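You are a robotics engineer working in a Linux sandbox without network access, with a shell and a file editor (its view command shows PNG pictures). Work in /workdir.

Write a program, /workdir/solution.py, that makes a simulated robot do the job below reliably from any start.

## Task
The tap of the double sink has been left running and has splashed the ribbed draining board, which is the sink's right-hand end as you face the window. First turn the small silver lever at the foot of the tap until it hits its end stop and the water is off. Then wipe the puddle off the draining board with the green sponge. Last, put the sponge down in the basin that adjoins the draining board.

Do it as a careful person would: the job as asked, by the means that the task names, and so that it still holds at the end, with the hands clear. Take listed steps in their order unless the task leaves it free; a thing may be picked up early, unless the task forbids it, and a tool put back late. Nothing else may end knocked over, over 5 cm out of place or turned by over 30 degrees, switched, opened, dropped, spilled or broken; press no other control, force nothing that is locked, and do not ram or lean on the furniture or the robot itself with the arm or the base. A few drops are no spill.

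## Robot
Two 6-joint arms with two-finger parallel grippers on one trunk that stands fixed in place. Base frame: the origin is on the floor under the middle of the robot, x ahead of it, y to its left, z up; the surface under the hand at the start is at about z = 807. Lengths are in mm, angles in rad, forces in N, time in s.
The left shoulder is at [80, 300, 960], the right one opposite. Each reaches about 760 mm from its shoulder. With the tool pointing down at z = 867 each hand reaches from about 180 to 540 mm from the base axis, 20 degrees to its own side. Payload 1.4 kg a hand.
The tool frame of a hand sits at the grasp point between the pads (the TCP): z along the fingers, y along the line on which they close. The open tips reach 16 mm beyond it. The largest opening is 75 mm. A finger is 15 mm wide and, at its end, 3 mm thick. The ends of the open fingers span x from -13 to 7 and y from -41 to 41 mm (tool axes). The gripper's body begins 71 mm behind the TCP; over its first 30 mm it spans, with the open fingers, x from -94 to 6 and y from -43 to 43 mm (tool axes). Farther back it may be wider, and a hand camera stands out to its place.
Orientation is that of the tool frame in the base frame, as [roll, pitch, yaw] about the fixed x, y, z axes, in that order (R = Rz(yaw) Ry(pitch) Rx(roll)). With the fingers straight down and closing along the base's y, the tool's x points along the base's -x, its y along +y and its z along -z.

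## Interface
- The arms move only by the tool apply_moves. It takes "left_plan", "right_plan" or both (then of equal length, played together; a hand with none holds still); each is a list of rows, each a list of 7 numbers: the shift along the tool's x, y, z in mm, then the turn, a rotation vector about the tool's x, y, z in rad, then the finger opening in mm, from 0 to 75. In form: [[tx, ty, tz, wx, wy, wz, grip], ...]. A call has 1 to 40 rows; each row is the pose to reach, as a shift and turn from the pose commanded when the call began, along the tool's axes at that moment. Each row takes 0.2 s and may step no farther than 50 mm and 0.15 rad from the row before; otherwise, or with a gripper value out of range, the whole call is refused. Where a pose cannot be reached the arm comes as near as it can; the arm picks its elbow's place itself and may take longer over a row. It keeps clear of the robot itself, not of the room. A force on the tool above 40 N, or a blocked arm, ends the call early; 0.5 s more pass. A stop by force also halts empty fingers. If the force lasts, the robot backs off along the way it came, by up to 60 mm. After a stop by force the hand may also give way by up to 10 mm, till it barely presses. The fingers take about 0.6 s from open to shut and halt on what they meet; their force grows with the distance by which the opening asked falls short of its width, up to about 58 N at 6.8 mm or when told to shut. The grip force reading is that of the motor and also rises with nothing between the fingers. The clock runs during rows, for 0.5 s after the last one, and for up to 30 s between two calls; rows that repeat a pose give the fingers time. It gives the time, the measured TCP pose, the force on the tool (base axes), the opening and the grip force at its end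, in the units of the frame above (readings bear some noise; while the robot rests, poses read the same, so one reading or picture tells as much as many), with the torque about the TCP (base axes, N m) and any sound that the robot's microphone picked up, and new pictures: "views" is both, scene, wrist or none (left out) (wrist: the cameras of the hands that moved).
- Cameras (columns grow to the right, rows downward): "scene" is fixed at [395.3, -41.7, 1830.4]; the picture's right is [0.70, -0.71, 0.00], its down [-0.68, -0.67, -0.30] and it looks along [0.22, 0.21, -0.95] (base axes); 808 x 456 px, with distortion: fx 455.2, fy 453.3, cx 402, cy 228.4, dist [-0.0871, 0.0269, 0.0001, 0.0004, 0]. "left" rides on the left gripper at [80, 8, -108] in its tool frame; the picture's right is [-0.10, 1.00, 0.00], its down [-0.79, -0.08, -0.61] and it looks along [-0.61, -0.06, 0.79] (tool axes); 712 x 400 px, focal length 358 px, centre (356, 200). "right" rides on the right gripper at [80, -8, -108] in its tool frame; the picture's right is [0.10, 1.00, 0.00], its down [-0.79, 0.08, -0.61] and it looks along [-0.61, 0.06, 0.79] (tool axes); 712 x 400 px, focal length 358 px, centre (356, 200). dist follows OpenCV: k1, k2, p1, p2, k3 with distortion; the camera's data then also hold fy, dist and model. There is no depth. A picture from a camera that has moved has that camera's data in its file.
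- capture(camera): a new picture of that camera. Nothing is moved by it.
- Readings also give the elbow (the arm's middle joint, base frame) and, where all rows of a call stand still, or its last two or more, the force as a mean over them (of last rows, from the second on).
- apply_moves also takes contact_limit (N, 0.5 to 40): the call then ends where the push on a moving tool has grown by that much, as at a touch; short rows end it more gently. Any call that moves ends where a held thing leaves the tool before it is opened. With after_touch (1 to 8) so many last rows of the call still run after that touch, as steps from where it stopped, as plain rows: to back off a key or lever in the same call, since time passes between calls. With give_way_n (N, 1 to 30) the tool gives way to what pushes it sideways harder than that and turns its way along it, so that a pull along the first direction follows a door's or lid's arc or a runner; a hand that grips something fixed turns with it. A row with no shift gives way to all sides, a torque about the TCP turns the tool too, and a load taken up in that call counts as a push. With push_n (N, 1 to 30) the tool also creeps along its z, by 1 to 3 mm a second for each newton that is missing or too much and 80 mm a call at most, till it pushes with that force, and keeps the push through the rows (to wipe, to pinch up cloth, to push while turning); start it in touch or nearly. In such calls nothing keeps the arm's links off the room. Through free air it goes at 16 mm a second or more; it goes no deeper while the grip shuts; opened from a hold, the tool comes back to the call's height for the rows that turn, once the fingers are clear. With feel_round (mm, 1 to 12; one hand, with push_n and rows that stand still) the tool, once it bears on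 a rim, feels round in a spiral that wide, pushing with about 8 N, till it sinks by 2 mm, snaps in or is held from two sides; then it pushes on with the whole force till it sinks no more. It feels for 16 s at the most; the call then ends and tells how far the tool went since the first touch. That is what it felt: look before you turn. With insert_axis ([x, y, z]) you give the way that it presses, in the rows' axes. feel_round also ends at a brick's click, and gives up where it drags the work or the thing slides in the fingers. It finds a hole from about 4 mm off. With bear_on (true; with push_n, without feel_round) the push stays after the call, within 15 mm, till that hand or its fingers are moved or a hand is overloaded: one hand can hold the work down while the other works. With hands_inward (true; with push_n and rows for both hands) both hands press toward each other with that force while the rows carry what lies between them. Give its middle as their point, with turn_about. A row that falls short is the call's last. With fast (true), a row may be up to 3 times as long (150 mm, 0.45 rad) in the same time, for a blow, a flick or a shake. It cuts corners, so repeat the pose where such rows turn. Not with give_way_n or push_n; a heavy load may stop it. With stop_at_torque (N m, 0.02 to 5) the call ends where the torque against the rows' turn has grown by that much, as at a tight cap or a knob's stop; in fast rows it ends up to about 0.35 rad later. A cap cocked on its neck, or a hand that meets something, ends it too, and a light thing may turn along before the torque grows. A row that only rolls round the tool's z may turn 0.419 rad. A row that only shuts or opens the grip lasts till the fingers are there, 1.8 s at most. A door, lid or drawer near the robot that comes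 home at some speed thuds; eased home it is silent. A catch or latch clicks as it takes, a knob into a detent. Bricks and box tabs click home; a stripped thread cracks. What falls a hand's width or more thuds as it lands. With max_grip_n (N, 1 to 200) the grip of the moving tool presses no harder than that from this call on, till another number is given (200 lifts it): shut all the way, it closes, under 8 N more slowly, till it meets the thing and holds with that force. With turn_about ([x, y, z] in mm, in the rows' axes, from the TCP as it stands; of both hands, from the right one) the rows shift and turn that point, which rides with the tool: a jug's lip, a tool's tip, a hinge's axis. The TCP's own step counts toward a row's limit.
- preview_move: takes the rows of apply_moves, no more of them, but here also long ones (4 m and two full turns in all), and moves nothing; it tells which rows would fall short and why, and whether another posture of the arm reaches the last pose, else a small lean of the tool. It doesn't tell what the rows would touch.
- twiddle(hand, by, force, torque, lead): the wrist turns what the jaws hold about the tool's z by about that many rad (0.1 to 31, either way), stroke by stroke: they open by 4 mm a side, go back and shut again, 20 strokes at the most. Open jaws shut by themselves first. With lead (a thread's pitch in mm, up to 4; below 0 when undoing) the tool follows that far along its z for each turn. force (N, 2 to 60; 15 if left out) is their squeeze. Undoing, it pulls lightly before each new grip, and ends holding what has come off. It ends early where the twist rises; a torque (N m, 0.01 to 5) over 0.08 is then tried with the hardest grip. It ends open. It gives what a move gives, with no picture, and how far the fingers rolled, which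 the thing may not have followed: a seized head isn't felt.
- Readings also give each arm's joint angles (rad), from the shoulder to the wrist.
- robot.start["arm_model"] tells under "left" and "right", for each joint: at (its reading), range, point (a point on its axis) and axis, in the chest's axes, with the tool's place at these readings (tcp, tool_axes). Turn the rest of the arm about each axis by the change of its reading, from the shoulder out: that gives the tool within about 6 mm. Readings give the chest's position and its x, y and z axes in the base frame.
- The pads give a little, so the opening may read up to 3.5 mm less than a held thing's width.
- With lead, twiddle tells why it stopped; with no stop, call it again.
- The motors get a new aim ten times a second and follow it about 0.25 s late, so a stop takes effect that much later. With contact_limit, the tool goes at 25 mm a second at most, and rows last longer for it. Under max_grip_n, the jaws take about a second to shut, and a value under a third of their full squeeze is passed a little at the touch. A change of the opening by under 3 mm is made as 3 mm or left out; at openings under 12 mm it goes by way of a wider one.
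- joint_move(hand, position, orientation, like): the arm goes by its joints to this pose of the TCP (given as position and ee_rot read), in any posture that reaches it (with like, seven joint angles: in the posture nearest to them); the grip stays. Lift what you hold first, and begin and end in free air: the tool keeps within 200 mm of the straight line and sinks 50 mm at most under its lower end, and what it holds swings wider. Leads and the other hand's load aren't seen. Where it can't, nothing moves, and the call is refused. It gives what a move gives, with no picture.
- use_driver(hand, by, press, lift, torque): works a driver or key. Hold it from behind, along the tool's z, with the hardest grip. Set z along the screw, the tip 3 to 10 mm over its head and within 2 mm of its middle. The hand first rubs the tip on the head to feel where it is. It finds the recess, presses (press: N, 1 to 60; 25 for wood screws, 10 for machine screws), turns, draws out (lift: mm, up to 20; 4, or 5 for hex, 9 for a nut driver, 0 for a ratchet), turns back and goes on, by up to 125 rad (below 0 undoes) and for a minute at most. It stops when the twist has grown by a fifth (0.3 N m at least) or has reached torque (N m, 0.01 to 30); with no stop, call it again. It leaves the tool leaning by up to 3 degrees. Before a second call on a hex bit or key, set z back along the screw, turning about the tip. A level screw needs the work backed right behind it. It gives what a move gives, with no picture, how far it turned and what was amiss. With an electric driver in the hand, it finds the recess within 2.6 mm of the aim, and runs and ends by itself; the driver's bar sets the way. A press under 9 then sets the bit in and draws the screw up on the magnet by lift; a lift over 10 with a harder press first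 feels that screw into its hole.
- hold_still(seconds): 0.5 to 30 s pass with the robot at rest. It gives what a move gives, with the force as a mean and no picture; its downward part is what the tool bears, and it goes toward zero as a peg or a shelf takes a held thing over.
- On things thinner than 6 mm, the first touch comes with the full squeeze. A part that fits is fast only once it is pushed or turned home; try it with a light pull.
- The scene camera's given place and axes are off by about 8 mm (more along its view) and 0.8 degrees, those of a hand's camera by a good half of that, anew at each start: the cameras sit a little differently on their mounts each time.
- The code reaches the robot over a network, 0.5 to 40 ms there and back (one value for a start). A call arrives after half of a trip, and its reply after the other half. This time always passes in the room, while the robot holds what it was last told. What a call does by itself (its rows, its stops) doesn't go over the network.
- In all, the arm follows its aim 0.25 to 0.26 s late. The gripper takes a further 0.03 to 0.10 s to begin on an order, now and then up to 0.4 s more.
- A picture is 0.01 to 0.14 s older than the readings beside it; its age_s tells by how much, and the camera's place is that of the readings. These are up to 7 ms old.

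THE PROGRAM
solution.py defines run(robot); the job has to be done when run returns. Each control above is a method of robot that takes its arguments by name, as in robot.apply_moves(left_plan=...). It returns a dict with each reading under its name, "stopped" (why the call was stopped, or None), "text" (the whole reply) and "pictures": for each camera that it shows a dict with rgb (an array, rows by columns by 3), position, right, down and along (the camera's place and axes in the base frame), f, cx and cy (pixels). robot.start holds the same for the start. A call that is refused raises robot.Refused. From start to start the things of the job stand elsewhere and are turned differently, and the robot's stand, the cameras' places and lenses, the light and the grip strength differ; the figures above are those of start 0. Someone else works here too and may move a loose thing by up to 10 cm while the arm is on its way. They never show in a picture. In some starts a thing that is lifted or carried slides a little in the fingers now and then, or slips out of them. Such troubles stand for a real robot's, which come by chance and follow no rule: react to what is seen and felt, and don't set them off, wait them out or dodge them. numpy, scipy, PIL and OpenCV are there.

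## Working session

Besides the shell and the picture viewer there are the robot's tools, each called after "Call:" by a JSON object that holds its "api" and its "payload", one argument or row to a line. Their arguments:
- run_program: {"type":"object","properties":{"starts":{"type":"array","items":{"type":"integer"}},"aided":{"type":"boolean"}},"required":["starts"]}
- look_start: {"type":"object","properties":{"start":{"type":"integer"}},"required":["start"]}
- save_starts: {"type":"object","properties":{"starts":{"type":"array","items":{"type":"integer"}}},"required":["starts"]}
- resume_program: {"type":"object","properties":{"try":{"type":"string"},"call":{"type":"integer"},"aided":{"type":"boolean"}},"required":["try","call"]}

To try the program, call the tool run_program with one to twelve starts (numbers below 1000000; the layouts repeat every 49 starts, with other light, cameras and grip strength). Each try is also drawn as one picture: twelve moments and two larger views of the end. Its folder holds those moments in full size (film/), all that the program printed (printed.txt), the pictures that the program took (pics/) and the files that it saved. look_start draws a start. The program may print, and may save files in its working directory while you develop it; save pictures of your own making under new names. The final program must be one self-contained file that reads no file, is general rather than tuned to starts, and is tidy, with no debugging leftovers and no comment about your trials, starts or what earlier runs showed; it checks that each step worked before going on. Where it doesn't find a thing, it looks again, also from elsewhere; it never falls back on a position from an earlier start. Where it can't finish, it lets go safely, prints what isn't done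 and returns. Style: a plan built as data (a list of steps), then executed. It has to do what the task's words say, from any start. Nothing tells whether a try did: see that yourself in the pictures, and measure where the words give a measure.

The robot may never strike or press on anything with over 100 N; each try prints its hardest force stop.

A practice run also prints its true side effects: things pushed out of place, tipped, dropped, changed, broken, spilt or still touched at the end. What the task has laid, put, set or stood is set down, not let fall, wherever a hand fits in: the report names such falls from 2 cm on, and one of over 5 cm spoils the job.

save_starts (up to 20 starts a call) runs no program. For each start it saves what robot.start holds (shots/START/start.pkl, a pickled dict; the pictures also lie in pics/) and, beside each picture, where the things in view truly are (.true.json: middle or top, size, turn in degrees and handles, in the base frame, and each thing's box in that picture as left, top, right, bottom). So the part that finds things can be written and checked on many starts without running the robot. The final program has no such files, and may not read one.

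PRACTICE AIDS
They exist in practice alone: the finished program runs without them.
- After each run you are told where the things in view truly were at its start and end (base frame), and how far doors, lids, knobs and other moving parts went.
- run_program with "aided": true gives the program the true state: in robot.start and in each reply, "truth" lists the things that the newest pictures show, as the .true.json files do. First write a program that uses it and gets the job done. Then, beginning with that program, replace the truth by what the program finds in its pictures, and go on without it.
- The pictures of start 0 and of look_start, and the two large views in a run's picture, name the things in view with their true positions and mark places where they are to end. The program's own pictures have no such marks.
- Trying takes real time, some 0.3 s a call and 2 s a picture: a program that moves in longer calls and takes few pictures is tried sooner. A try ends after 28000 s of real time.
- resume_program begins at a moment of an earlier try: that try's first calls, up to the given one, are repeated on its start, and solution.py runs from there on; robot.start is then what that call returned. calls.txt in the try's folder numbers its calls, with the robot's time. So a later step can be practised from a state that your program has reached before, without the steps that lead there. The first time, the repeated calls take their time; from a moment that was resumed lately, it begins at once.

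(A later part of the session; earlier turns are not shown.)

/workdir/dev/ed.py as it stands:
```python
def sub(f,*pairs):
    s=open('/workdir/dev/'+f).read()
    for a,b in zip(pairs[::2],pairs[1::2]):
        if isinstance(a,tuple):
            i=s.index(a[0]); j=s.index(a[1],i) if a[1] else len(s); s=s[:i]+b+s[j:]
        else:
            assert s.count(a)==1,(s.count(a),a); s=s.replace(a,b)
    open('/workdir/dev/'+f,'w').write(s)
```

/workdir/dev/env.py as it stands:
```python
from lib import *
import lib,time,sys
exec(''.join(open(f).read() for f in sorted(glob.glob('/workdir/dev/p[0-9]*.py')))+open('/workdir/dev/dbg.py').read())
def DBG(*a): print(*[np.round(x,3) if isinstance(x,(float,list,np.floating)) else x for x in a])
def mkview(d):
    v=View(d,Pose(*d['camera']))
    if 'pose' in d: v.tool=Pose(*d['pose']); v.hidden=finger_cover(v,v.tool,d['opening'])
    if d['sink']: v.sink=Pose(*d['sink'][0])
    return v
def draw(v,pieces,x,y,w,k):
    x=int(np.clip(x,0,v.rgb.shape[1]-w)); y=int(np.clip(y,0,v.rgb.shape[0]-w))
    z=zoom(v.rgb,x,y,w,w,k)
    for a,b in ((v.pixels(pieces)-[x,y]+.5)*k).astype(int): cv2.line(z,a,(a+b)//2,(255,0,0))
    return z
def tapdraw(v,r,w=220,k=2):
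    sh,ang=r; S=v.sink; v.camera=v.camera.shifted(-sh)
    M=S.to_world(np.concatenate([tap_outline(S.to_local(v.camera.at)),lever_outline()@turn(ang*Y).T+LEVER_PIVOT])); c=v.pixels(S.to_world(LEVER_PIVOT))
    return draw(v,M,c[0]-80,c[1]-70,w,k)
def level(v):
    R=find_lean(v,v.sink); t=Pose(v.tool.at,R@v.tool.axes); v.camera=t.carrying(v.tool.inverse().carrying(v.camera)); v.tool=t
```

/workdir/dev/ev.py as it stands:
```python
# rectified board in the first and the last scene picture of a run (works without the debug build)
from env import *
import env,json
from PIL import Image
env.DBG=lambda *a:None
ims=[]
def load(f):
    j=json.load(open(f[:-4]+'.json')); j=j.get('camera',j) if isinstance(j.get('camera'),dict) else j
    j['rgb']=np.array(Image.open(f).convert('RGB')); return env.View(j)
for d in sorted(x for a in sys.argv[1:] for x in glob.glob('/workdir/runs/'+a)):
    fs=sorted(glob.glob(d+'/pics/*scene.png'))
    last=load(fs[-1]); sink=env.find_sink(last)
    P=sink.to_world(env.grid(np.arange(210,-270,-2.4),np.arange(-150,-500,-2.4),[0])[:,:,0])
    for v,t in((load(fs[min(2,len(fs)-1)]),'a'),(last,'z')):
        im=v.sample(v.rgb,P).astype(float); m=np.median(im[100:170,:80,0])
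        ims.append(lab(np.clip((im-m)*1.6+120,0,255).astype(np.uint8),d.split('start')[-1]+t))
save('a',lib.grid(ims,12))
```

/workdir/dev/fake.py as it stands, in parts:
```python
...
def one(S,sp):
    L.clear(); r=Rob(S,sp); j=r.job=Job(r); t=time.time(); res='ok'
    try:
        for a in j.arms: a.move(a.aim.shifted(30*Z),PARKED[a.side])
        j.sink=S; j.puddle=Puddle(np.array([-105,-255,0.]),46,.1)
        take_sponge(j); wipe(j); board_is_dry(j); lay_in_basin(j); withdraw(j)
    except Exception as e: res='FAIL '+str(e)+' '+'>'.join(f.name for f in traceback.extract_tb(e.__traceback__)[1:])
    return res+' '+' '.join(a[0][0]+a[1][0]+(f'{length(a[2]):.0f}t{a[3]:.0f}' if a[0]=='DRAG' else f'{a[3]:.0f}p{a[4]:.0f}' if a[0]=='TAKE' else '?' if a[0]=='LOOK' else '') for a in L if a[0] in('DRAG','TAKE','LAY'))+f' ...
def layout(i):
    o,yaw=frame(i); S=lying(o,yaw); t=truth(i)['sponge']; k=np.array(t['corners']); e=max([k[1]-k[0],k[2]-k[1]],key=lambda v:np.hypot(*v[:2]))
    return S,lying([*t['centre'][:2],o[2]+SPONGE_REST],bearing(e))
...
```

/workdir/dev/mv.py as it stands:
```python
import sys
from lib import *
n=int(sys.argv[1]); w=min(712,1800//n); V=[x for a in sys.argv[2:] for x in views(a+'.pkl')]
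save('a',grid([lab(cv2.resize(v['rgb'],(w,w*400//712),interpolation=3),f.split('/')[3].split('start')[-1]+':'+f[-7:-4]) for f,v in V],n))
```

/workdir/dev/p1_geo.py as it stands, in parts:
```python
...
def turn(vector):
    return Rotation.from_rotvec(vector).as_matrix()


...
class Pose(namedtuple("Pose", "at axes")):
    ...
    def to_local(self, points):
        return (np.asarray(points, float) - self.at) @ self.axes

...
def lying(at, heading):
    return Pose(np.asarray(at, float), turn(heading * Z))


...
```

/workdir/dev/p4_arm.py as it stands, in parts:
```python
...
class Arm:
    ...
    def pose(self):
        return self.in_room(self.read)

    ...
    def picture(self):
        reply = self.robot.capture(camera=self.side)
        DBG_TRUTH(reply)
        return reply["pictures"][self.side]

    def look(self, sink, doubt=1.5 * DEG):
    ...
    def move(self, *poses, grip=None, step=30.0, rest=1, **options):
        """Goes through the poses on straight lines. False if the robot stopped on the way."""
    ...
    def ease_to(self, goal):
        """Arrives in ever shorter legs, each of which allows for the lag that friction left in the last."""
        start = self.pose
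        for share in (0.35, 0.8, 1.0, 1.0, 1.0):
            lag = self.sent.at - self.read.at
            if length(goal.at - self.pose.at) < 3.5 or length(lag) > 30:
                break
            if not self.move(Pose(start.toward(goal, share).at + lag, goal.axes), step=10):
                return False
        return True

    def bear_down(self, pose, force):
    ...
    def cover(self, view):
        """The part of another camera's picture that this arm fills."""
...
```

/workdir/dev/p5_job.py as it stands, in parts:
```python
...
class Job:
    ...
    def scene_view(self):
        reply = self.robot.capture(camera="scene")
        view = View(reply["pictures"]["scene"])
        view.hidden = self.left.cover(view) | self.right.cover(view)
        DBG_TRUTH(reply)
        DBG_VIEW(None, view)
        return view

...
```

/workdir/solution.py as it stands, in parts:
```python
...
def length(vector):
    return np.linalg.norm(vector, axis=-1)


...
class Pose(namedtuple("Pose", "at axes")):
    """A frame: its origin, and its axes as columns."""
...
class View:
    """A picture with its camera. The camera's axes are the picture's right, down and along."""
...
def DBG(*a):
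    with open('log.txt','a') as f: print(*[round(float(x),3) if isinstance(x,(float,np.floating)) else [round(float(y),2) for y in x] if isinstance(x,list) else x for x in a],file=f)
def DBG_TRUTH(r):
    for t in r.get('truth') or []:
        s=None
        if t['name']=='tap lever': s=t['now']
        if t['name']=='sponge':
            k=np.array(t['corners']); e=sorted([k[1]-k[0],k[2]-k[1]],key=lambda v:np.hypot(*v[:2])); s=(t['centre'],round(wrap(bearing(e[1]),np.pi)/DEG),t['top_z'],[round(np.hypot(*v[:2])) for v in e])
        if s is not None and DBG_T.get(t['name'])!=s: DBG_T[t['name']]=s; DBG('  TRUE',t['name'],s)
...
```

View /workdir/v/a.png

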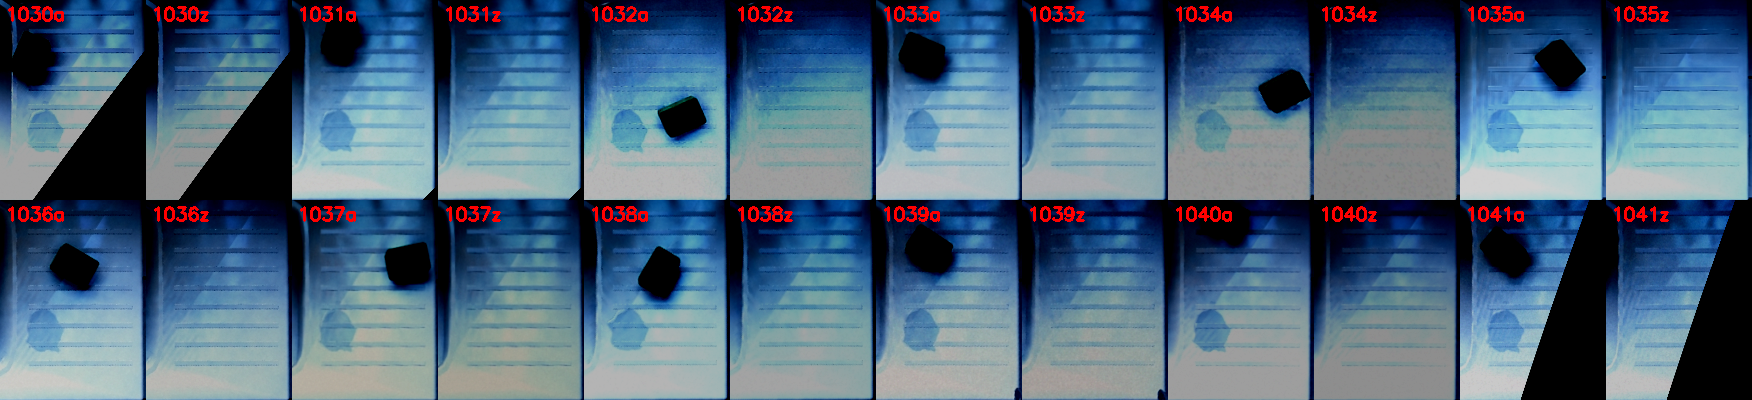

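Call:
{"api": "run_program", "payload": {
  "starts": [1048,1049,1050,1051,1052,1053,1054,1055,1056,1057,1058,1063]
}}

```text
start 1048: the program ran to its end; ended at 208 s after 140 calls; force stops 0; side effects: none; picture: runs/026_start1048/film.png
truly, at the start (base frame, mm): tap lever middle [828.0, 323.0, 907.0], turned to 50.0 degrees (shut 0.0, open 50.0); sponge middle [702.0, -67.0, 863.0]; right sink top [580.0, 223.0, 682.0], turned -179.0 degrees; swivel spout middle [757.0, 357.0, 1097.0], turned to 0.0 degrees (shut -50.0, open 30.0)
truly, at the end (base frame, mm): tap lever middle [821.0, 323.0, 892.0], turned to -0.0 degrees (shut 0.0, open 50.0); sponge middle [632.0, 188.0, 698.0]; right sink top [580.0, 223.0, 682.0], turned -179.0 degrees; swivel spout middle [757.0, 357.0, 1097.0], turned to -0.0 degrees (shut -50.0, open 30.0)
truly, parts that move: tap lever turns from 0 (shut) to 50 (open) degrees: 50 at the start, 0 to 50 on the way, -0 at the end; swivel spout turns from -50 (shut) to 30 (open) degrees: 0 at the start, 0 to 0 on the way, -0 at the end
The tap is off, the board is wiped and the sponge lies in the basin.

start 1049: the program ran to its end; ended at 218 s after 136 calls; force stops 0; side effects: none; picture: runs/026_start1049/film.png
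truly, at the start (base frame, mm): tap lever middle [772.0, 213.0, 894.0], turned to 50.0 degrees (shut 0.0, open 50.0); sponge middle [536.0, -183.0, 850.0]; right sink top [516.0, 138.0, 669.0], turned 175.0 degrees; swivel spout middle [706.0, 254.0, 1084.0], turned to 0.0 degrees (shut -50.0, open 30.0); soap bar middle [776.0, 100.0, 847.0], turned -180.0 degrees; soap dish middle [776.0, 100.0, 842.0], turned 175.0 degrees
truly, at the end (base frame, mm): tap lever middle [766.0, 214.0, 879.0], turned to -0.0 degrees (shut 0.0, open 50.0); sponge middle [576.0, 93.0, 685.0]; right sink top [516.0, 138.0, 669.0], turned 175.0 degrees; swivel spout middle [706.0, 254.0, 1084.0], turned to -0.0 degrees (shut -50.0, open 30.0)
truly, parts that move: tap lever turns from 0 (shut) to 50 (open) degrees: 50 at the start, -0 to 50 on the way, -0 at the end; swivel spout turns from -50 (shut) to 30 (open) degrees: 0 at the start, 0 to 0 on the way, -0 at the end
The tap is off, the board is wiped and the sponge lies in the basin.

start 1050: the program ran to its end; ended at 222 s after 150 calls; force stops 0; side effects: none; picture: runs/026_start1050/film.png
truly, at the start (base frame, mm): tap lever middle [799.0, 282.0, 890.0], turned to 50.0 degrees (shut 0.0, open 50.0); sponge middle [707.0, -33.0, 847.0]; right sink top [551.0, 182.0, 666.0], turned -179.0 degrees; swivel spout middle [729.0, 316.0, 1081.0], turned to 0.0 degrees (shut -50.0, open 30.0); soap bar middle [814.0, 170.0, 843.0], turned -174.0 degrees; soap dish middle [814.0, 170.0, 839.0], turned -179.0 degrees
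truly, at the end (base frame, mm): tap lever middle [792.0, 282.0, 875.0], turned to -0.0 degrees (shut 0.0, open 50.0); sponge middle [608.0, 144.0, 682.0]; right sink top [551.0, 182.0, 666.0], turned -179.0 degrees; swivel spout middle [729.0, 316.0, 1081.0], turned to -0.0 degrees (shut -50.0, open 30.0)
truly, parts that move: tap lever turns from 0 (shut) to 50 (open) degrees: 50 at the start, -0 to 50 on the way, -0 at the end; swivel spout turns from -50 (shut) to 30 (open) degrees: 0 at the start, 0 to 0 on the way, -0 at the end
The tap is off, the board is wiped and the sponge lies in the basin.

start 1051: the program ran to its end; ended at 181 s after 116 calls; force stops 0; side effects: none; picture: runs/026_start1051/film.png
truly, at the start (base frame, mm): tap lever middle [807.0, 216.0, 899.0], turned to 50.0 degrees (shut 0.0, open 50.0); sponge middle [731.0, -146.0, 856.0]; right sink top [567.0, 98.0, 675.0], turned -175.0 degrees; swivel spout middle [734.0, 244.0, 1090.0], turned to 0.0 degrees (shut -50.0, open 30.0)
truly, at the end (base frame, mm): tap lever middle [800.0, 215.0, 885.0], turned to -0.0 degrees (shut 0.0, open 50.0); sponge middle [594.0, 103.0, 691.0]; right sink top [567.0, 98.0, 675.0], turned -175.0 degrees; swivel spout middle [734.0, 244.0, 1090.0], turned to 0.0 degrees (shut -50.0, open 30.0)
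truly, parts that move: tap lever turns from 0 (shut) to 50 (open) degrees: 50 at the start, -0 to 50 on the way, -0 at the end; swivel spout turns from -50 (shut) to 30 (open) degrees: 0 at the start, 0 to 0 on the way, 0 at the end
The tap is off, the board is wiped and the sponge lies in the basin.

start 1052: the program ran to its end; ended at 177 s after 118 calls; force stops 0; side effects: none; picture: runs/026_start1052/film.png
truly, at the start (base frame, mm): tap lever middle [794.0, 179.0, 890.0], turned to 50.0 degrees (shut 0.0, open 50.0); sponge middle [586.0, -191.0, 847.0]; right sink top [537.0, 105.0, 665.0], turned 175.0 degrees; swivel spout middle [728.0, 220.0, 1081.0], turned to 0.0 degrees (shut -50.0, open 30.0)
truly, at the end (base frame, mm): tap lever middle [787.0, 180.0, 875.0], turned to -0.0 degrees (shut 0.0, open 50.0); sponge middle [506.0, 93.0, 682.0]; right sink top [537.0, 105.0, 665.0], turned 175.0 degrees; swivel spout middle [728.0, 220.0, 1081.0], turned to -0.0 degrees (shut -50.0, open 30.0)
truly, parts that move: tap lever turns from 0 (shut) to 50 (open) degrees: 50 at the start, -0 to 50 on the way, -0 at the end; swivel spout turns from -50 (shut) to 30 (open) degrees: 0 at the start, 0 to 0 on the way, -0 at the end
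The tap is off, the board is wiped and the sponge lies in the basin.

start 1053: the program ran to its end; ended at 214 s after 140 calls; force stops 0; side effects: none; picture: runs/026_start1053/film.png
truly, at the start (base frame, mm): tap lever middle [810.0, 237.0, 890.0], turned to 50.0 degrees (shut 0.0, open 50.0); sponge middle [623.0, -180.0, 846.0]; right sink top [562.0, 136.0, 665.0], turned -179.0 degrees; swivel spout middle [739.0, 270.0, 1081.0], turned to 0.0 degrees (shut -50.0, open 30.0)
truly, at the end (base frame, mm): tap lever middle [803.0, 236.0, 875.0], turned to -0.0 degrees (shut 0.0, open 50.0); sponge middle [560.0, 127.0, 681.0]; right sink top [562.0, 136.0, 665.0], turned -179.0 degrees; swivel spout middle [739.0, 270.0, 1081.0], turned to -0.0 degrees (shut -50.0, open 30.0)
truly, parts that move: tap lever turns from 0 (shut) to 50 (open) degrees: 50 at the start, -0 to 50 on the way, -0 at the end; swivel spout turns from -50 (shut) to 30 (open) degrees: 0 at the start, 0 to 0 on the way, -0 at the end
The tap is off, the board is wiped and the sponge lies in the basin.

start 1054: the program ran to its end; ended at 153 s after 98 calls; force stops 0; side effects: none; picture: runs/026_start1054/film.png
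truly, at the start (base frame, mm): tap lever middle [811.0, 209.0, 896.0], turned to 50.0 degrees (shut 0.0, open 50.0); sponge middle [589.0, -289.0, 852.0]; right sink top [559.0, 122.0, 671.0], turned 178.0 degrees; swivel spout middle [743.0, 246.0, 1086.0], turned to 0.0 degrees (shut -50.0, open 30.0)
truly, at the end (base frame, mm): tap lever middle [805.0, 210.0, 881.0], turned to -0.0 degrees (shut 0.0, open 50.0); sponge middle [591.0, 109.0, 687.0]; right sink top [559.0, 122.0, 671.0], turned 178.0 degrees; swivel spout middle [743.0, 246.0, 1086.0], turned to -0.0 degrees (shut -50.0, open 30.0)
truly, parts that move: tap lever turns from 0 (shut) to 50 (open) degrees: 50 at the start, -0 to 50 on the way, -0 at the end; swivel spout turns from -50 (shut) to 30 (open) degrees: 0 at the start, 0 to 0 on the way, -0 at the end
The tap is off, the board is wiped and the sponge lies in the basin.

start 1055: the program ran to its end; ended at 208 s after 137 calls; force stops 0; side effects: none; picture: runs/026_start1055/film.png
truly, at the start (base frame, mm): tap lever middle [819.0, 262.0, 899.0], turned to 50.0 degrees (shut 0.0, open 50.0); sponge middle [748.0, -67.0, 856.0]; right sink top [578.0, 148.0, 675.0], turned -176.0 degrees; swivel spout middle [747.0, 292.0, 1090.0], turned to 0.0 degrees (shut -50.0, open 30.0)
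truly, at the end (base frame, mm): tap lever middle [812.0, 262.0, 884.0], turned to -0.0 degrees (shut 0.0, open 50.0); sponge middle [637.0, 110.0, 691.0]; right sink top [578.0, 148.0, 675.0], turned -176.0 degrees; swivel spout middle [747.0, 292.0, 1090.0], turned to -0.0 degrees (shut -50.0, open 30.0)
truly, parts that move: tap lever turns from 0 (shut) to 50 (open) degrees: 50 at the start, 0 to 50 on the way, -0 at the end; swivel spout turns from -50 (shut) to 30 (open) degrees: 0 at the start, 0 to 0 on the way, -0 at the end
The tap is off, the board is wiped and the sponge lies in the basin.

start 1056: the program ran to its end; ended at 180 s after 125 calls; force stops 0; side effects: none; picture: runs/026_start1056/film.png
truly, at the start (base frame, mm): tap lever middle [822.0, 247.0, 895.0], turned to 50.0 degrees (shut 0.0, open 50.0); sponge middle [672.0, -206.0, 852.0]; right sink top [571.0, 156.0, 671.0], turned 179.0 degrees; swivel spout middle [753.0, 283.0, 1086.0], turned to 0.0 degrees (shut -50.0, open 30.0)
truly, at the end (base frame, mm): tap lever middle [815.0, 247.0, 881.0], turned to -0.0 degrees (shut 0.0, open 50.0); sponge middle [626.0, 116.0, 687.0]; right sink top [571.0, 156.0, 671.0], turned 179.0 degrees; swivel spout middle [753.0, 283.0, 1086.0], turned to -0.0 degrees (shut -50.0, open 30.0)
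truly, parts that move: tap lever turns from 0 (shut) to 50 (open) degrees: 50 at the start, -0 to 50 on the way, -0 at the end; swivel spout turns from -50 (shut) to 30 (open) degrees: 0 at the start, 0 to 0 on the way, -0 at the end
The tap is off, the board is wiped and the sponge lies in the basin.

start 1057: the program ran to its end; ended at 173 s after 122 calls; force stops 0; side effects: none; picture: runs/026_start1057/film.png
truly, at the start (base frame, mm): tap lever middle [842.0, 229.0, 895.0], turned to 50.0 degrees (shut 0.0, open 50.0); sponge middle [530.0, -207.0, 852.0]; right sink top [583.0, 163.0, 671.0], turned 174.0 degrees; swivel spout middle [777.0, 272.0, 1086.0], turned to 0.0 degrees (shut -50.0, open 30.0)
truly, at the end (base frame, mm): tap lever middle [835.0, 230.0, 881.0], turned to -0.0 degrees (shut 0.0, open 50.0); sponge middle [631.0, 123.0, 687.0]; right sink top [583.0, 163.0, 671.0], turned 174.0 degrees
truly, parts that move: tap lever turns from 0 (shut) to 50 (open) degrees: 50 at the start, -0 to 50 on the way, -0 at the end; swivel spout turns from -50 (shut) to 30 (open) degrees: 0 at the start, 0 to 0 on the way, -0 at the end
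The tap is off, the board is wiped and the sponge lies in the basin.

start 1058: the program ran to its end; ended at 155 s after 105 calls; force stops 0; side effects: none; picture: runs/026_start1058/film.png
truly, at the start (base frame, mm): tap lever middle [824.0, 248.0, 905.0], turned to 50.0 degrees (shut 0.0, open 50.0); sponge middle [587.0, -250.0, 862.0]; right sink top [580.0, 139.0, 680.0], turned -177.0 degrees; swivel spout middle [752.0, 279.0, 1096.0], turned to 0.0 degrees (shut -50.0, open 30.0)
truly, at the end (base frame, mm): tap lever middle [817.0, 247.0, 890.0], turned to -0.0 degrees (shut 0.0, open 50.0); sponge middle [576.0, 132.0, 697.0]; right sink top [580.0, 139.0, 680.0], turned -177.0 degrees; swivel spout middle [752.0, 279.0, 1096.0], turned to -0.0 degrees (shut -50.0, open 30.0)
truly, parts that move: tap lever turns from 0 (shut) to 50 (open) degrees: 50 at the start, 0 to 50 on the way, -0 at the end; swivel spout turns from -50 (shut) to 30 (open) degrees: 0 at the start, 0 to 0 on the way, -0 at the end
The tap is off, the board is wiped and the sponge lies in the basin.

start 1063: the program ran to its end; ended at 217 s after 143 calls; force stops 0; side effects: none; picture: runs/026_start1063/film.png
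truly, at the start (base frame, mm): tap lever middle [762.0, 334.0, 895.0], turned to 50.0 degrees (shut 0.0, open 50.0); sponge middle [694.0, -135.0, 851.0]; right sink top [524.0, 214.0, 670.0], turned -174.0 degrees; swivel spout middle [689.0, 362.0, 1085.0], turned to 0.0 degrees (shut -50.0, open 30.0)
truly, at the end (base frame, mm): tap lever middle [755.0, 334.0, 880.0], turned to -0.0 degrees (shut 0.0, open 50.0); sponge middle [578.0, 187.0, 686.0]; right sink top [524.0, 214.0, 670.0], turned -174.0 degrees; swivel spout middle [689.0, 362.0, 1085.0], turned to -0.0 degrees (shut -50.0, open 30.0)
truly, parts that move: tap lever turns from 0 (shut) to 50 (open) degrees: 50 at the start, -0 to 50 on the way, -0 at the end; swivel spout turns from -50 (shut) to 30 (open) degrees: 0 at the start, 0 to 0 on the way, -0 at the end
The tap is off, the board is wiped and the sponge lies in the basin.
```

```bash
cd /workdir/dev && python ev.py '026*' && W=1200 python sm.py '026*' | sed -E 's/the held thing left the tool; the comman[a-z]*/LEFT/g; s/tap [^;]*; //g; s/spo [^;]*;//g; s/v[0-9]+:-?1?[0-9],-?1?[0-9],-?1?[0-9],[^,]*,\.9[0-9]; //g'
```

```text
== 1048 lever n17 f4 a-0; stream-0.022; pud -108,-256,42,.13;  DRAGr -118,-43,0,48;  TAKEr 38,54; wet 0,0,.14; LAYr -108,-338,18,-27;  TAKEl 38,17; LAYl 50,-40,-150,-11; spo 53,-35,-147,169,.96
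== 1049 lever n15 f4 a-0; stream-0.008; pud -106,-256,46,.14;  TAKEl 44,-0; wet 0,0,.52; wet 1356,.02,0; wet 0,0,.51; wet 1356,.02,0; LAYl 50,-40,-150,-22; spo 64,-40,-147,-23,.96
== 1050 lever n16 f4 a-0; stream-0.03; pud -104,-258,46,.14;  DRAGr -46,-89,0,48; v9:21,-8,6,1,.99;  DRAGr -75,-66,0,55;  TAKEr 38,-32; wet 0,0,.04; LAYr -108,-338,18,-30;  TAKEl 38,22; LAYl 50,-40,-150,-16; spo 58,-40,-147,-15,.96
== 1051 lever n11 f4 a1; stream-0.012; pud -106,-262,46,.13;  DRAGr -73,-16,0,61; v9:-38,6,6,.28,.98;  DRAGr -49,-12,0,48;  TAKEr 44,-5; wet 0,0,0; LAYr 20,-10,-150,39; spo 25,-5,-147,38,.93
== 1052 lever n18 f4 a0; stream-0.025; pud -106,-252,46,.15;  DRAGr -49,-10,0,48;  DRAGr -49,-10,0,48;  TAKEr 30,68; wet 0,0,0; LAYr -40,-10,-150,42; spo -31,-11,-147,42,.96
== 1053 lever n11 f5 a1; stream-0.025; pud -108,-256,42,.10;  DRAGr -112,56,0,48; v9:-29,-19,8,.44,.98;  DRAGr -106,-67,0,48;  TAKEr 30,-78; wet 0,0,.29; LAYr -108,-338,18,15;  TAKEr 44,-1; LAYr -10,-10,-150,42; spo -3,-7,-147,42,.96
== 1054 lever n11 f5 a1; stream-0.017; pud -106,-260,46,.10; pud -106,-262,42,.17;  TAKEr 44,67; ![69s] r LEFT; ![89s] r LEFT; ![107s] r LEFT; ![124s] r LEFT; wet 0,0,0; LAYr 20,-10,-150,38; ![141s] r LEFT; spo 33,-14,-147,36,.96
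== 1055 lever n14 f4 a1; stream-0.023; pud -108,-256,46,.14;  DRAGr -155,-126,0,61;  TAKEr 44,-56; wet 0,0,.00; LAYr -108,-286,18,-29;  TAKEl 44,17; LAYl 50,-40,-150,-18; spo 56,-44,-147,-18,.96
== 1056 lever n14 f4 a0; stream-0.015; pud -106,-256,46,.13;  TAKEr 44,-28; ![61s] r LEFT; wet 0,0,0; LAYr -108,-338,18,-32;  TAKEl 44,19; LAYl 50,-40,-150,-18; spo 56,-39,-147,-18,.95
== 1057 lever n16 f4 a-0; stream-0.022; pud -106,-258,46,.11;  TAKEr 30,-26; wet 0,0,0; LAYr -108,-338,18,-29;  TAKEl 38,23; LAYl 50,-40,-150,-18; spo 52,-35,-147,162,.96
== 1058 lever n15 f4 a0; stream-0.011; pud -108,-256,46,.13;  TAKEr 30,25; v9:-23,-9,8,.42,.99;  TAKEr 44,26; ![68s] r LEFT; wet 0,0,.03; LAYr -10,-10,-150,41; ![144s] r LEFT; spo -4,-6,-147,40,.97
== 1063 lever n16 f4 a0; stream-0.023; pud -108,-262,46,.12;  DRAGr -149,16,0,48; v9:-20,0,8,-0,.98;  TAKEr 30,61; wet 0,0,0; LAYr -108,-338,18,-27;  TAKEl 38,21;  TAKEl 30,21; v30hold?3,1; LAYl 50,-40,-150,-12; v31hold?4,1; spo 50,-36,-147,-11,.96
```

View /workdir/v/a.png

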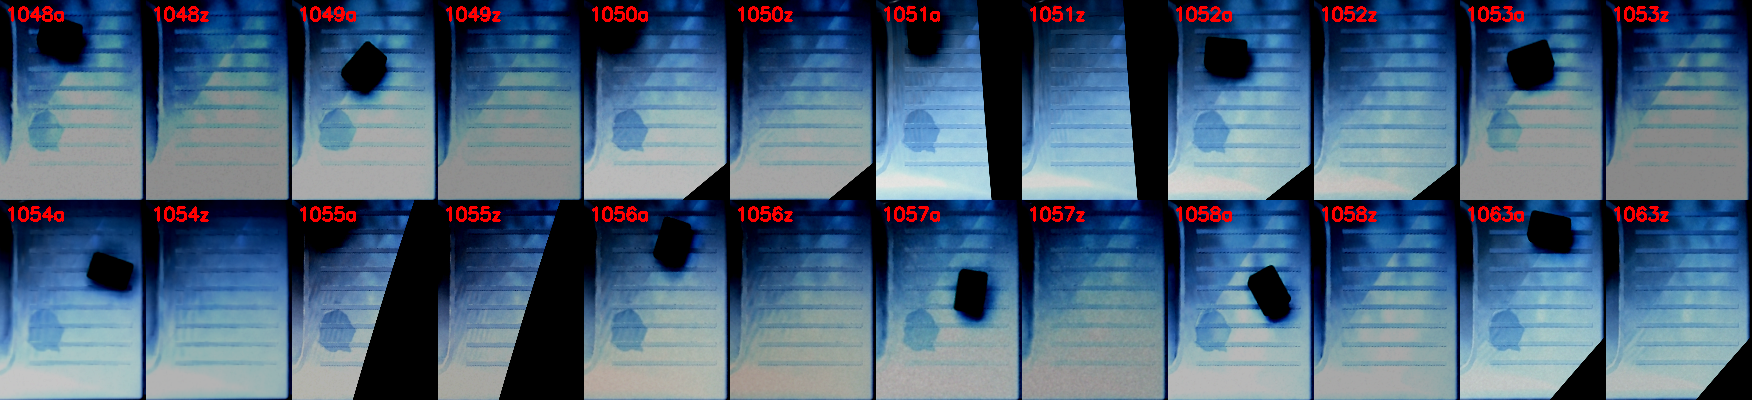

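```bash
cd /workdir/dev && d=$(ls -d ../runs/026*1063); awk '/TAKE left/{f=1} f' $d/log.txt | cut -c1-150 | grep -v "^lean" | head -44; python mv.py 3 '026*1063/view02[7-9]' '026*1063/view03[01]' '026*1057/view02[45]'
```

```text
TAKE left [0.  0.  6.6] 38.0 20.803
  [172s] l at [ 405.7 -101.   935.3] lag [-0.5  1.6  3. ] F [-3.3  5.9 -1. ] g 75 74.6 0.1 m45 
  [172s] l at [ 405.7 -101.   935.3] lag [-0.5  1.6  3. ] F [-3.5  5.9 -1. ] g 75 74.6 0.0 m45 
slack [-0.7  0.1 -1.7]
  view 26 left
  hand sees [-19.2  11.8   7.6] -0.586 0.984
  [178s] l at [340.9 345.4 998.9] lag [-4.2 -1.  -4.8] F [-2.5 -1.9 -2.3] g 75 74.6 0.0 m110 
  view 27 scene
sponge [-101.6 -346.3   18.1] -26.641 0.965
TAKE left [0.  0.  7.9] 30.0 21.472
  [183s] l at [ 418.4 -106.7  938.6] lag [0.4 1.9 5. ] F [-3.6  5.3 -0.7] g 75 74.6 0.2 m18 
  [184s] l at [ 418.4 -106.6  938.6] lag [0.4 2.  5. ] F [-4.5  7.2 -1. ] g 75 74.6 0.1 m18 
slack [-0.7  0.2 -1.8]
  view 28 left
  hand sees [ 3.4 -1.2  1.4] -0.502 0.967
  [186s] l at [ 429.8 -114.1  912.1] lag [-2.1  1.3  5.6] F [-4.4  5.5 -0.8] g 75 74.6 0.1 m12 
slack [-0.8  0.4 -1.7]
  view 29 left
  hand sees [ 2.2  0.2 -1.6] -0.236 0.965
  [187s] l at [ 435.2 -118.   895.7] lag [-2.8  1.8  3.4] F [-5.3  5.7 -0.1] g 75 74.6 0.1 m10 
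  [189s] l at [ 448.1 -125.5  879.4] lag [-1.4 -0.3  5.2] F [ 1.6 -2.3  0.7] g 75 74.6 0.1 m5 
  [190s] l at [ 452.8 -127.3  874. ] lag [-0.1 -2.1 10.6] F [ 0.  -0.5  1.3] g 75 74.6 0.1 m6 
  [191s] l at [ 449.1 -123.6  856.2] lag [-2.5 -0.2 -1.7] F [ 1.  -2.1  1.1] g 75 74.6 0.0 m9 
  [192s] l at [ 453.7 -127.3  879.4] lag [-0.2 -2.1  9.1] F [-4.7  6.7  0.3] g 75 74.6 0.1 m3 
  [194s] l at [ 454.  -127.2  877.1] lag [ 0.1 -2.   6.8] F [-3.   4.9  0.9] g 40 40.3 4.5 m3 
  [196s] l at [ 446.8 -116.7  893.2] lag [ -1.4   2.  -13.7] F [ 0.1 -1.1 -2.7] g 40 40.3 3.4 m0 
  view 30 left
  holding? 3.4 1.0
LAY left [  50.   -40.  -150.5] -12.445
  [202s] l at [569.8 194.3 735.5] lag [ 1.8 -1.5  5.6] F [ 0.3 -0.3  2.7] g 40 40.3 3.5 m92 
  view 31 left
  holding? 3.5 1.0
  [203s] l at [569.  194.6 722.9] lag [ 1.6 -1.7  6.5] F [-1.3  0.2  1.6] g 40 40.3 3.9 m93 
  [204s] l at [571.1 194.2 710.4] lag [ 4.4 -2.9 12.2] F [-1.6  0.3  3.3] g 40 40.3 4.0 m93 
  [205s] l at [574.4 194.4 705.3] lag [10.7 -4.4 20.5] F [-1.6  0.2  6.3] g 40 40.6 4.7 m95 
  [206s] l at [574.7 194.2 702.1] lag [17.5 -6.  25.5] F [-1.4  0.   6.8] g 40 40.6 5.0 m100 
  [207s] l at [573.  193.9 706.3] lag [14.4 -3.9 18.4] F [-0.4  0.6  3.1] g 40 40.6 4.0 m92 
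  [209s] l at [574.4 192.7 710.8] lag [ 1.4 -1.2  4.5] F [-1.3 -1.2  1.1] g 40 40.3 3.9 m86 
  [210s] l at [574.  192.7 710.6] lag [ 1.  -1.2  4.3] F [-4.2  1.5  1.1] g 75 74.9 0.1 m86 
  [212s] l at [569.7 193.7 746.9] lag [-3.3 -0.2 -9.3] F [ 1.6 -0.5 -1.5] g 75 74.9 0.2 m87 
  [217s] l at [ 338.3  346.4 1001.3] lag [-1.5 -0.2 -2.9] F [ 0.7 -1.4  0.2] g 75 74.9 0.1 m110 
  view 32 scene
sponge [  50.5  -35.7 -147.2] -11.199 0.959
STEP take the hands away
```

View /workdir/v/a.png

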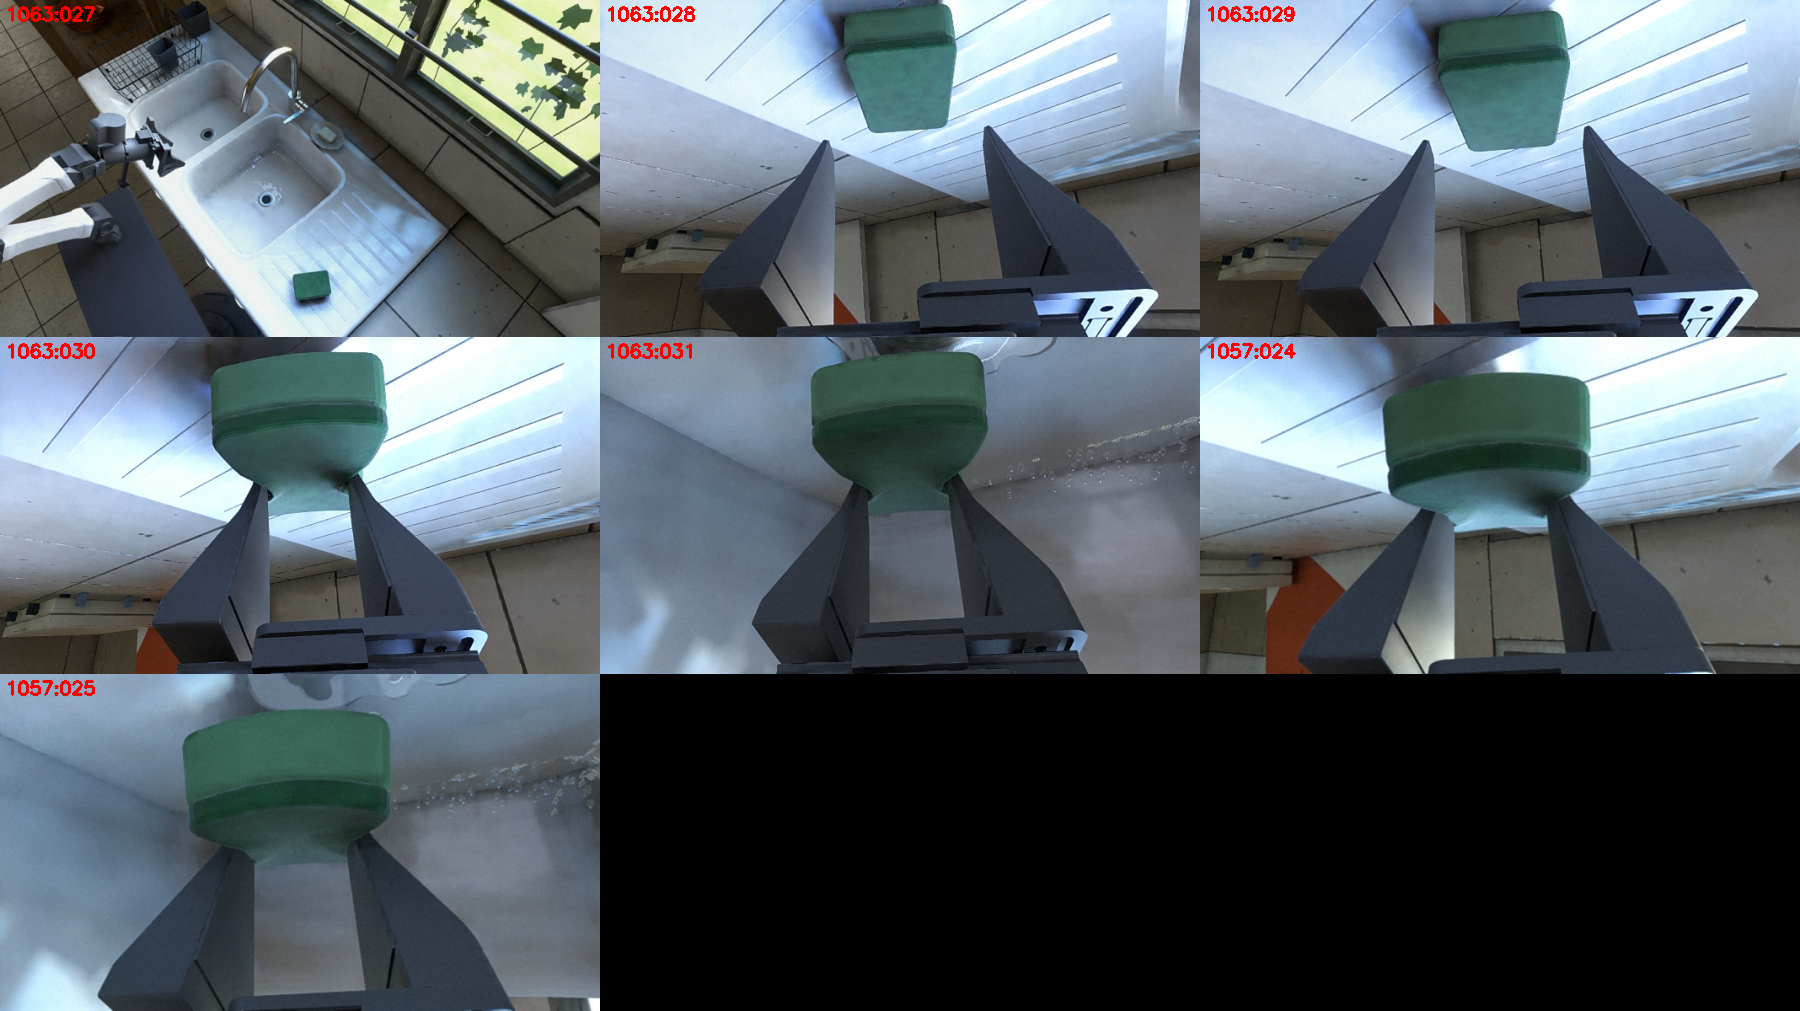

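```bash
cd /workdir/dev && cat > t17.py <<'P'
import sys,re,glob,numpy as np
num=lambda s:[float(x) for x in re.findall(r'-?\d+\.?\d*',s)]
rows=[]
for d in sorted(x for a in sys.argv[1:] for x in glob.glob('/workdir/runs/'+a)):
    seq=None; take=False
    for l in open(d+'/log.txt'):
        l=l.strip()
        if l.startswith('sink'): sz=num(l)[2]
        if l.startswith('sponge ['): pz=num(l)[2]
        if l.startswith('TAKE'): gz=sz+pz+num(l)[2]; take=True; tilt=num(l)[3]
        if l.startswith('DRAG'): take=False
        if l.startswith('hand sees'): seq=[]
        if l.startswith('[') and take and seq is not None:
            n=num(l)
            if n[10]==40:
                rows.append((n[3]-gz,f"{d[-4:]} t{tilt:.0f} m{n[13]:.0f} F{n[12]:.0f} end{n[3]-gz:.0f}: "+' '.join(seq))); take=False
            else: seq.append(f'{n[3]-gz:.0f}({n[3]-gz-n[6]:.0f})')
rows.sort()
z=np.array([r[0] for r in rows]); print(len(z),np.percentile(z,[0,5,25,50,75,95,100]).round(1))
for r in rows[:6]+rows[-14:]: print(r[1])
P
python t17.py '02[2346]*'
```

```text
70 [-6.  -1.4  0.   1.5  2.5  4.9  8.6]
1023 t38 m30 F8 end-6: 30(24) 6(2) 2(-3) -5(-5) -7(-1)
1050 t38 m12 F8 end-6: 45(40) 29(24) 8(4) 2(-4) -9(-6) -8(3)
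1011 t44 m31 F8 end-4: 29(25) 7(4) 3(-4) -6(-6) -6(-1)
1022 t44 m39 F8 end-1: 29(27) 15(5) -1(-10)
1026 t30 m62 F7 end-1: 42(40) 28(25) 11(5) -0(-6)
1021 t30 m57 F6 end-1: 30(25) 12(4) 0(-8)
1029 t38 m13 F7 end3: 43(40) 29(25) 10(5) 2(-5)
1020 t44 m40 F6 end3: 42(40) 29(25) 7(5) 1(-3)
1048 t38 m30 F6 end3: 29(24) 8(4) 1(-4)
1036 t44 m16 F7 end4: 29(24) 7(3) 1(-4)
1015 t30 m12 F6 end4: 30(37) 24(27) 5(8) -0(4)
1038 t38 m12 F6 end4: 27(23) 10(5) 2(-6)
1056 t44 m26 F7 end4: 40(40) 27(26) 10(6) 0(-3)
1037 t44 m28 F6 end4: 25(21) 10(6) 0(-5)
1031 t44 m15 F6 end5: 28(24) 8(4) 1(-4)
1015 t44 m116 F7 end5: 42(40) 26(25) 9(8) 1(-1)
1025 t38 m32 F6 end5: 42(39) 28(25) 10(5) -1(-5)
1051 t44 m38 F6 end5: 44(41) 30(26) 9(5) 1(-5)
1058 t44 m123 F6 end6: 25(24) 8(7) 3(-1)
1063 t30 m3 F4 end9: 27(24) 11(6) 6(-5) -12(-11) 11(2)
```

```bash
cd /workdir/dev && python - <<'P'
from ed import sub
sub('p4_arm.py',
('        """Arrives in ever shorter legs','            if not self.move(Pose(start.toward'),
'''        """Arrives in ever shorter legs, each of which allows for the lag that friction left in the last.

        A small miss on arrival is left as it is, since joints that stick would jump past the goal.
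        """
        start = self.pose
        for share, near_enough in [(0.35, 3.5), (0.8, 3.5), (1.0, 3.5)] + [(1.0, 7.5)] * 3:
            lag = self.sent.at - self.read.at
            if length(goal.at - self.pose.at) < near_enough or length(lag) > 30:
                break
''',
'''        reply = self.robot.capture(camera=self.side)
        DBG_TRUTH(reply)
        return reply["pictures"][self.side]
''','''        return self.robot.capture(camera=self.side)["pictures"][self.side]
''')
sub('p5_job.py',
'''        reply = self.robot.capture(camera="scene")
        view = View(reply["pictures"]["scene"])
        view.hidden = self.left.cover(view) | self.right.cover(view)
        DBG_TRUTH(reply)
''','''        view = View(self.robot.capture(camera="scene")["pictures"]["scene"])
        view.hidden = self.left.cover(view) | self.right.cover(view)
''')
P
cat > final.sh <<'P'
cd /workdir/dev; cat $(ls p[0-9]*.py | LC_ALL=C sort) | grep -vE '^\s*DBG' > ../solution.py; python lint.py; wc -l ../solution.py; awk 'length>120{print FNR": "length}' ../solution.py; grep -n "DBG\|truth\|open(" ../solution.py
P
bash final.sh; cat lint.py; python -m pyflakes ../solution.py 2>&1 | head -3; cat fake.py | head -50
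```

```text
undefined set() unused set()
1240 ../solution.py
932: 122
996: 125
1045: 137
import ast,builtins,sys
t=ast.parse(open('/workdir/solution.py').read()); D=set(dir(builtins)); U=set(); own=set()
for n in ast.walk(t):
    if isinstance(n,ast.Name): (U if isinstance(n.ctx,ast.Load) else own).add(n.id)
    elif isinstance(n,(ast.FunctionDef,ast.ClassDef)): own.add(n.name)
    elif isinstance(n,ast.arg): own.add(n.arg)
    elif isinstance(n,ast.alias): own.add(n.asname or n.name)
    elif isinstance(n,ast.ExceptHandler) and n.name: own.add(n.name)
A={n.attr for n in ast.walk(t) if isinstance(n,ast.Attribute)}
print('undefined',U-D-own,'unused',own-U-A-{'_','run','__init__'})
python3.13: No module named pyflakes
# kinematic stand-in for the robot, to exercise the planner on many layouts
from env import *
import env,traceback
L=[]
for n in('DBG_TRUTH','DBG_MOVE','DBG_VIEW','DBG_LOOK'): setattr(env,n,lambda *a:None)
env.DBG=lambda *a:L.append(a)
class Rob:
    class Refused(Exception): pass
    def __init__(s,S,sp):
        s.S,s.sp=S,sp; s.p={c:Pose(np.array([396,y,885.]),hand_axes(0,0)) for c,y in(('left',302),('right',-302))}; s.g={'left':75,'right':75}; s.held=None; s.start=s.rep(); s.start['pictures']={'left':0,'right':0}; s.bad=set()
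    def rep(s):
        r={'stopped':None}
        for c in s.p: r.update({c+'_position':s.p[c].at,c+'_ee_rot':Rotation.from_matrix(s.p[c].axes).as_euler('xyz'),c+'_opening':s.g[c],c+'_grip_force':5})
        return r
    def apply_moves(s,**k):
        c='left' if 'left_plan' in k else 'right'; p0=s.p[c]; last=np.zeros(7)
        for row in k[c+'_plan']:
            assert length(np.array(row[:3])-last[:3])<=50 and length(turn_between(turn(last[3:6]),turn(row[3:6])))<=.15,'step'
            last=np.array(row); s.p[c]=p0.carrying(Pose(np.array(row[:3]),turn(row[3:6]))); s.g[c]=row[6]
            if s.job.sink and not s.job.is_clear(s.p[c]): s.bad.add((c,*((s.S.to_local(s.p[c].at)/50).round()*50).astype(int).tolist()))
        return s.rep()
env.find_camera_mount=lambda p,t:Pose(np.array([80,0,-108.]),np.eye(3))
Arm.bear_down=lambda s,p,f:(s.move(p),p)[1]
def slide(s,a,sh,f):
    if s.grip==0: s.robot.sp=s.robot.sp.shifted(sh)
    [s._within_reach(s.pressing(a.shifted(k*sh),f*(.6*unit(sh)-Z))) for k in(0,1)]
    return s.move(a.shifted(sh))
Arm.slide=slide
def home(s,h,sp,lift=0):
    s.park(s.other(h.arm)); p=sp.carrying(h.tool); s.travel(h.arm,above(p,65),grip=75); h.arm.move(above(p,38)); return sp
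Job.home_in=home; Job.has_sponge=lambda s:s.hold is not None
Job.locate_sponge=lambda s:(s.park(*s.arms),s.robot.sp)[1]
lay0=Job.lay
def lay(s,p): s.robot.sp=p; return lay0(s,p)
Job.lay=lay
class V: hidden=False
Job.scene_view=lambda s:V(); Arm.look=lambda s,*a:(L.append(('LOOK',s.side)),V())[1]; Arm.cover=lambda s,v:False; env.wet_share=lambda *a:None
def one(S,sp):
    L.clear(); r=Rob(S,sp); j=r.job=Job(r); t=time.time(); res='ok'
    try:
        for a in j.arms: a.move(a.aim.shifted(30*Z),PARKED[a.side])
        j.sink=S; j.puddle=Puddle(np.array([-105,-255,0.]),46,.1)
        take_sponge(j); wipe(j); board_is_dry(j); lay_in_basin(j); withdraw(j)
    except Exception as e: res='FAIL '+str(e)+' '+'>'.join(f.name for f in traceback.extract_tb(e.__traceback__)[1:])
    return res+' '+' '.join(a[0][0]+a[1][0]+(f'{length(a[2]):.0f}t{a[3]:.0f}' if a[0]=='DRAG' else f'{a[3]:.0f}p{a[4]:.0f}' if a[0]=='TAKE' else '?' if a[0]=='LOOK' else '') for a in L if a[0] in('DRAG','TAKE','LAY'))+f' {time.time()-t:.0f}s'+(f' in{max(a[1] for a in L if a[0]=="  drawn in")}' if any(a[0]=='  drawn in' for a in L) else '')+(f' UNCLEAR {sorted(r.bad)[:2]}' if r.bad else '')
def layout(i):
    o,yaw=frame(i); S=lying(o,yaw); t=truth(i)['sponge']; k=np.array(t['corners']); e=max([k[1]-k[0],k[2]-k[1]],key=lambda v:np.hypot(*v[:2]))
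    return S,lying([*t['centre'][:2],o[2]+SPONGE_REST],bearing(e))
if __name__=='__main__':
    print(' | '.join(f'{i} '+one(*layout(i)) for i in list(range(49))+[50,51,52,60,63,65,68,72,75,77,78,79]))
```

```bash
cd /workdir/dev && head -12 env.py | cut -c1-200; nproc; cat > t18.py <<'P'
from fake import *
from multiprocessing import Pool
def f(k):
    rng=np.random.default_rng(k); S,sp=layout(k%49)
    for _ in range(99):
        t=lying(sp.at+turn(rng.uniform(0,7)*Z)@X*rng.uniform(40,100),sp.heading+rng.uniform(-.5,.5))
        x,y,_=S.to_local(t.at)
        if -470<y<-205: break
    return f'{k%49} ({x:.0f},{y:.0f}) base({t.at[0]:.0f},{t.at[1]:.0f}) '+one(S,t)
with Pool(os.cpu_count()) as p: R=p.map(f,range(196))
bad=[r for r in R if 'FAIL' in r or 'UNCLEAR' in r]
print(len(bad),len(R)); print('\n'.join(r[:170] for r in bad[:25]))
P
sed -i '1a import os' t18.py; OMP_NUM_THREADS=1 timeout 550 python t18.py 2>&1 | tail -30
```

```text
from lib import *
import lib,time,sys
exec(''.join(open(f).read() for f in sorted(glob.glob('/workdir/dev/p[0-9]*.py')))+open('/workdir/dev/dbg.py').read())
def DBG(*a): print(*[np.round(x,3) if isinstance(x,(float,list,np.floating)) else x for x in a])
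def mkview(d):
    v=View(d,Pose(*d['camera']))
    if 'pose' in d: v.tool=Pose(*d['pose']); v.hidden=finger_cover(v,v.tool,d['opening'])
    if d['sink']: v.sink=Pose(*d['sink'][0])
    return v
def draw(v,pieces,x,y,w,k):
    x=int(np.clip(x,0,v.rgb.shape[1]-w)); y=int(np.clip(y,0,v.rgb.shape[0]-w))
    z=zoom(v.rgb,x,y,w,w,k)
2
5 196
11 (210,-228) base(790,83) FAIL the sponge lies out of reach take_sponge>fetch>plan_drag  0s
34 (227,-371) base(831,-77) FAIL the sponge lies out of reach take_sponge>fetch>plan_drag  0s
26 (209,-294) base(810,-129) FAIL the sponge lies out of reach take_sponge>fetch>plan_drag  0s
34 (190,-295) base(787,-6) FAIL the sponge lies out of reach take_sponge>fetch>plan_drag  0s
11 (242,-241) base(823,70) FAIL the sponge lies out of reach take_sponge>fetch>plan_drag  0s
```

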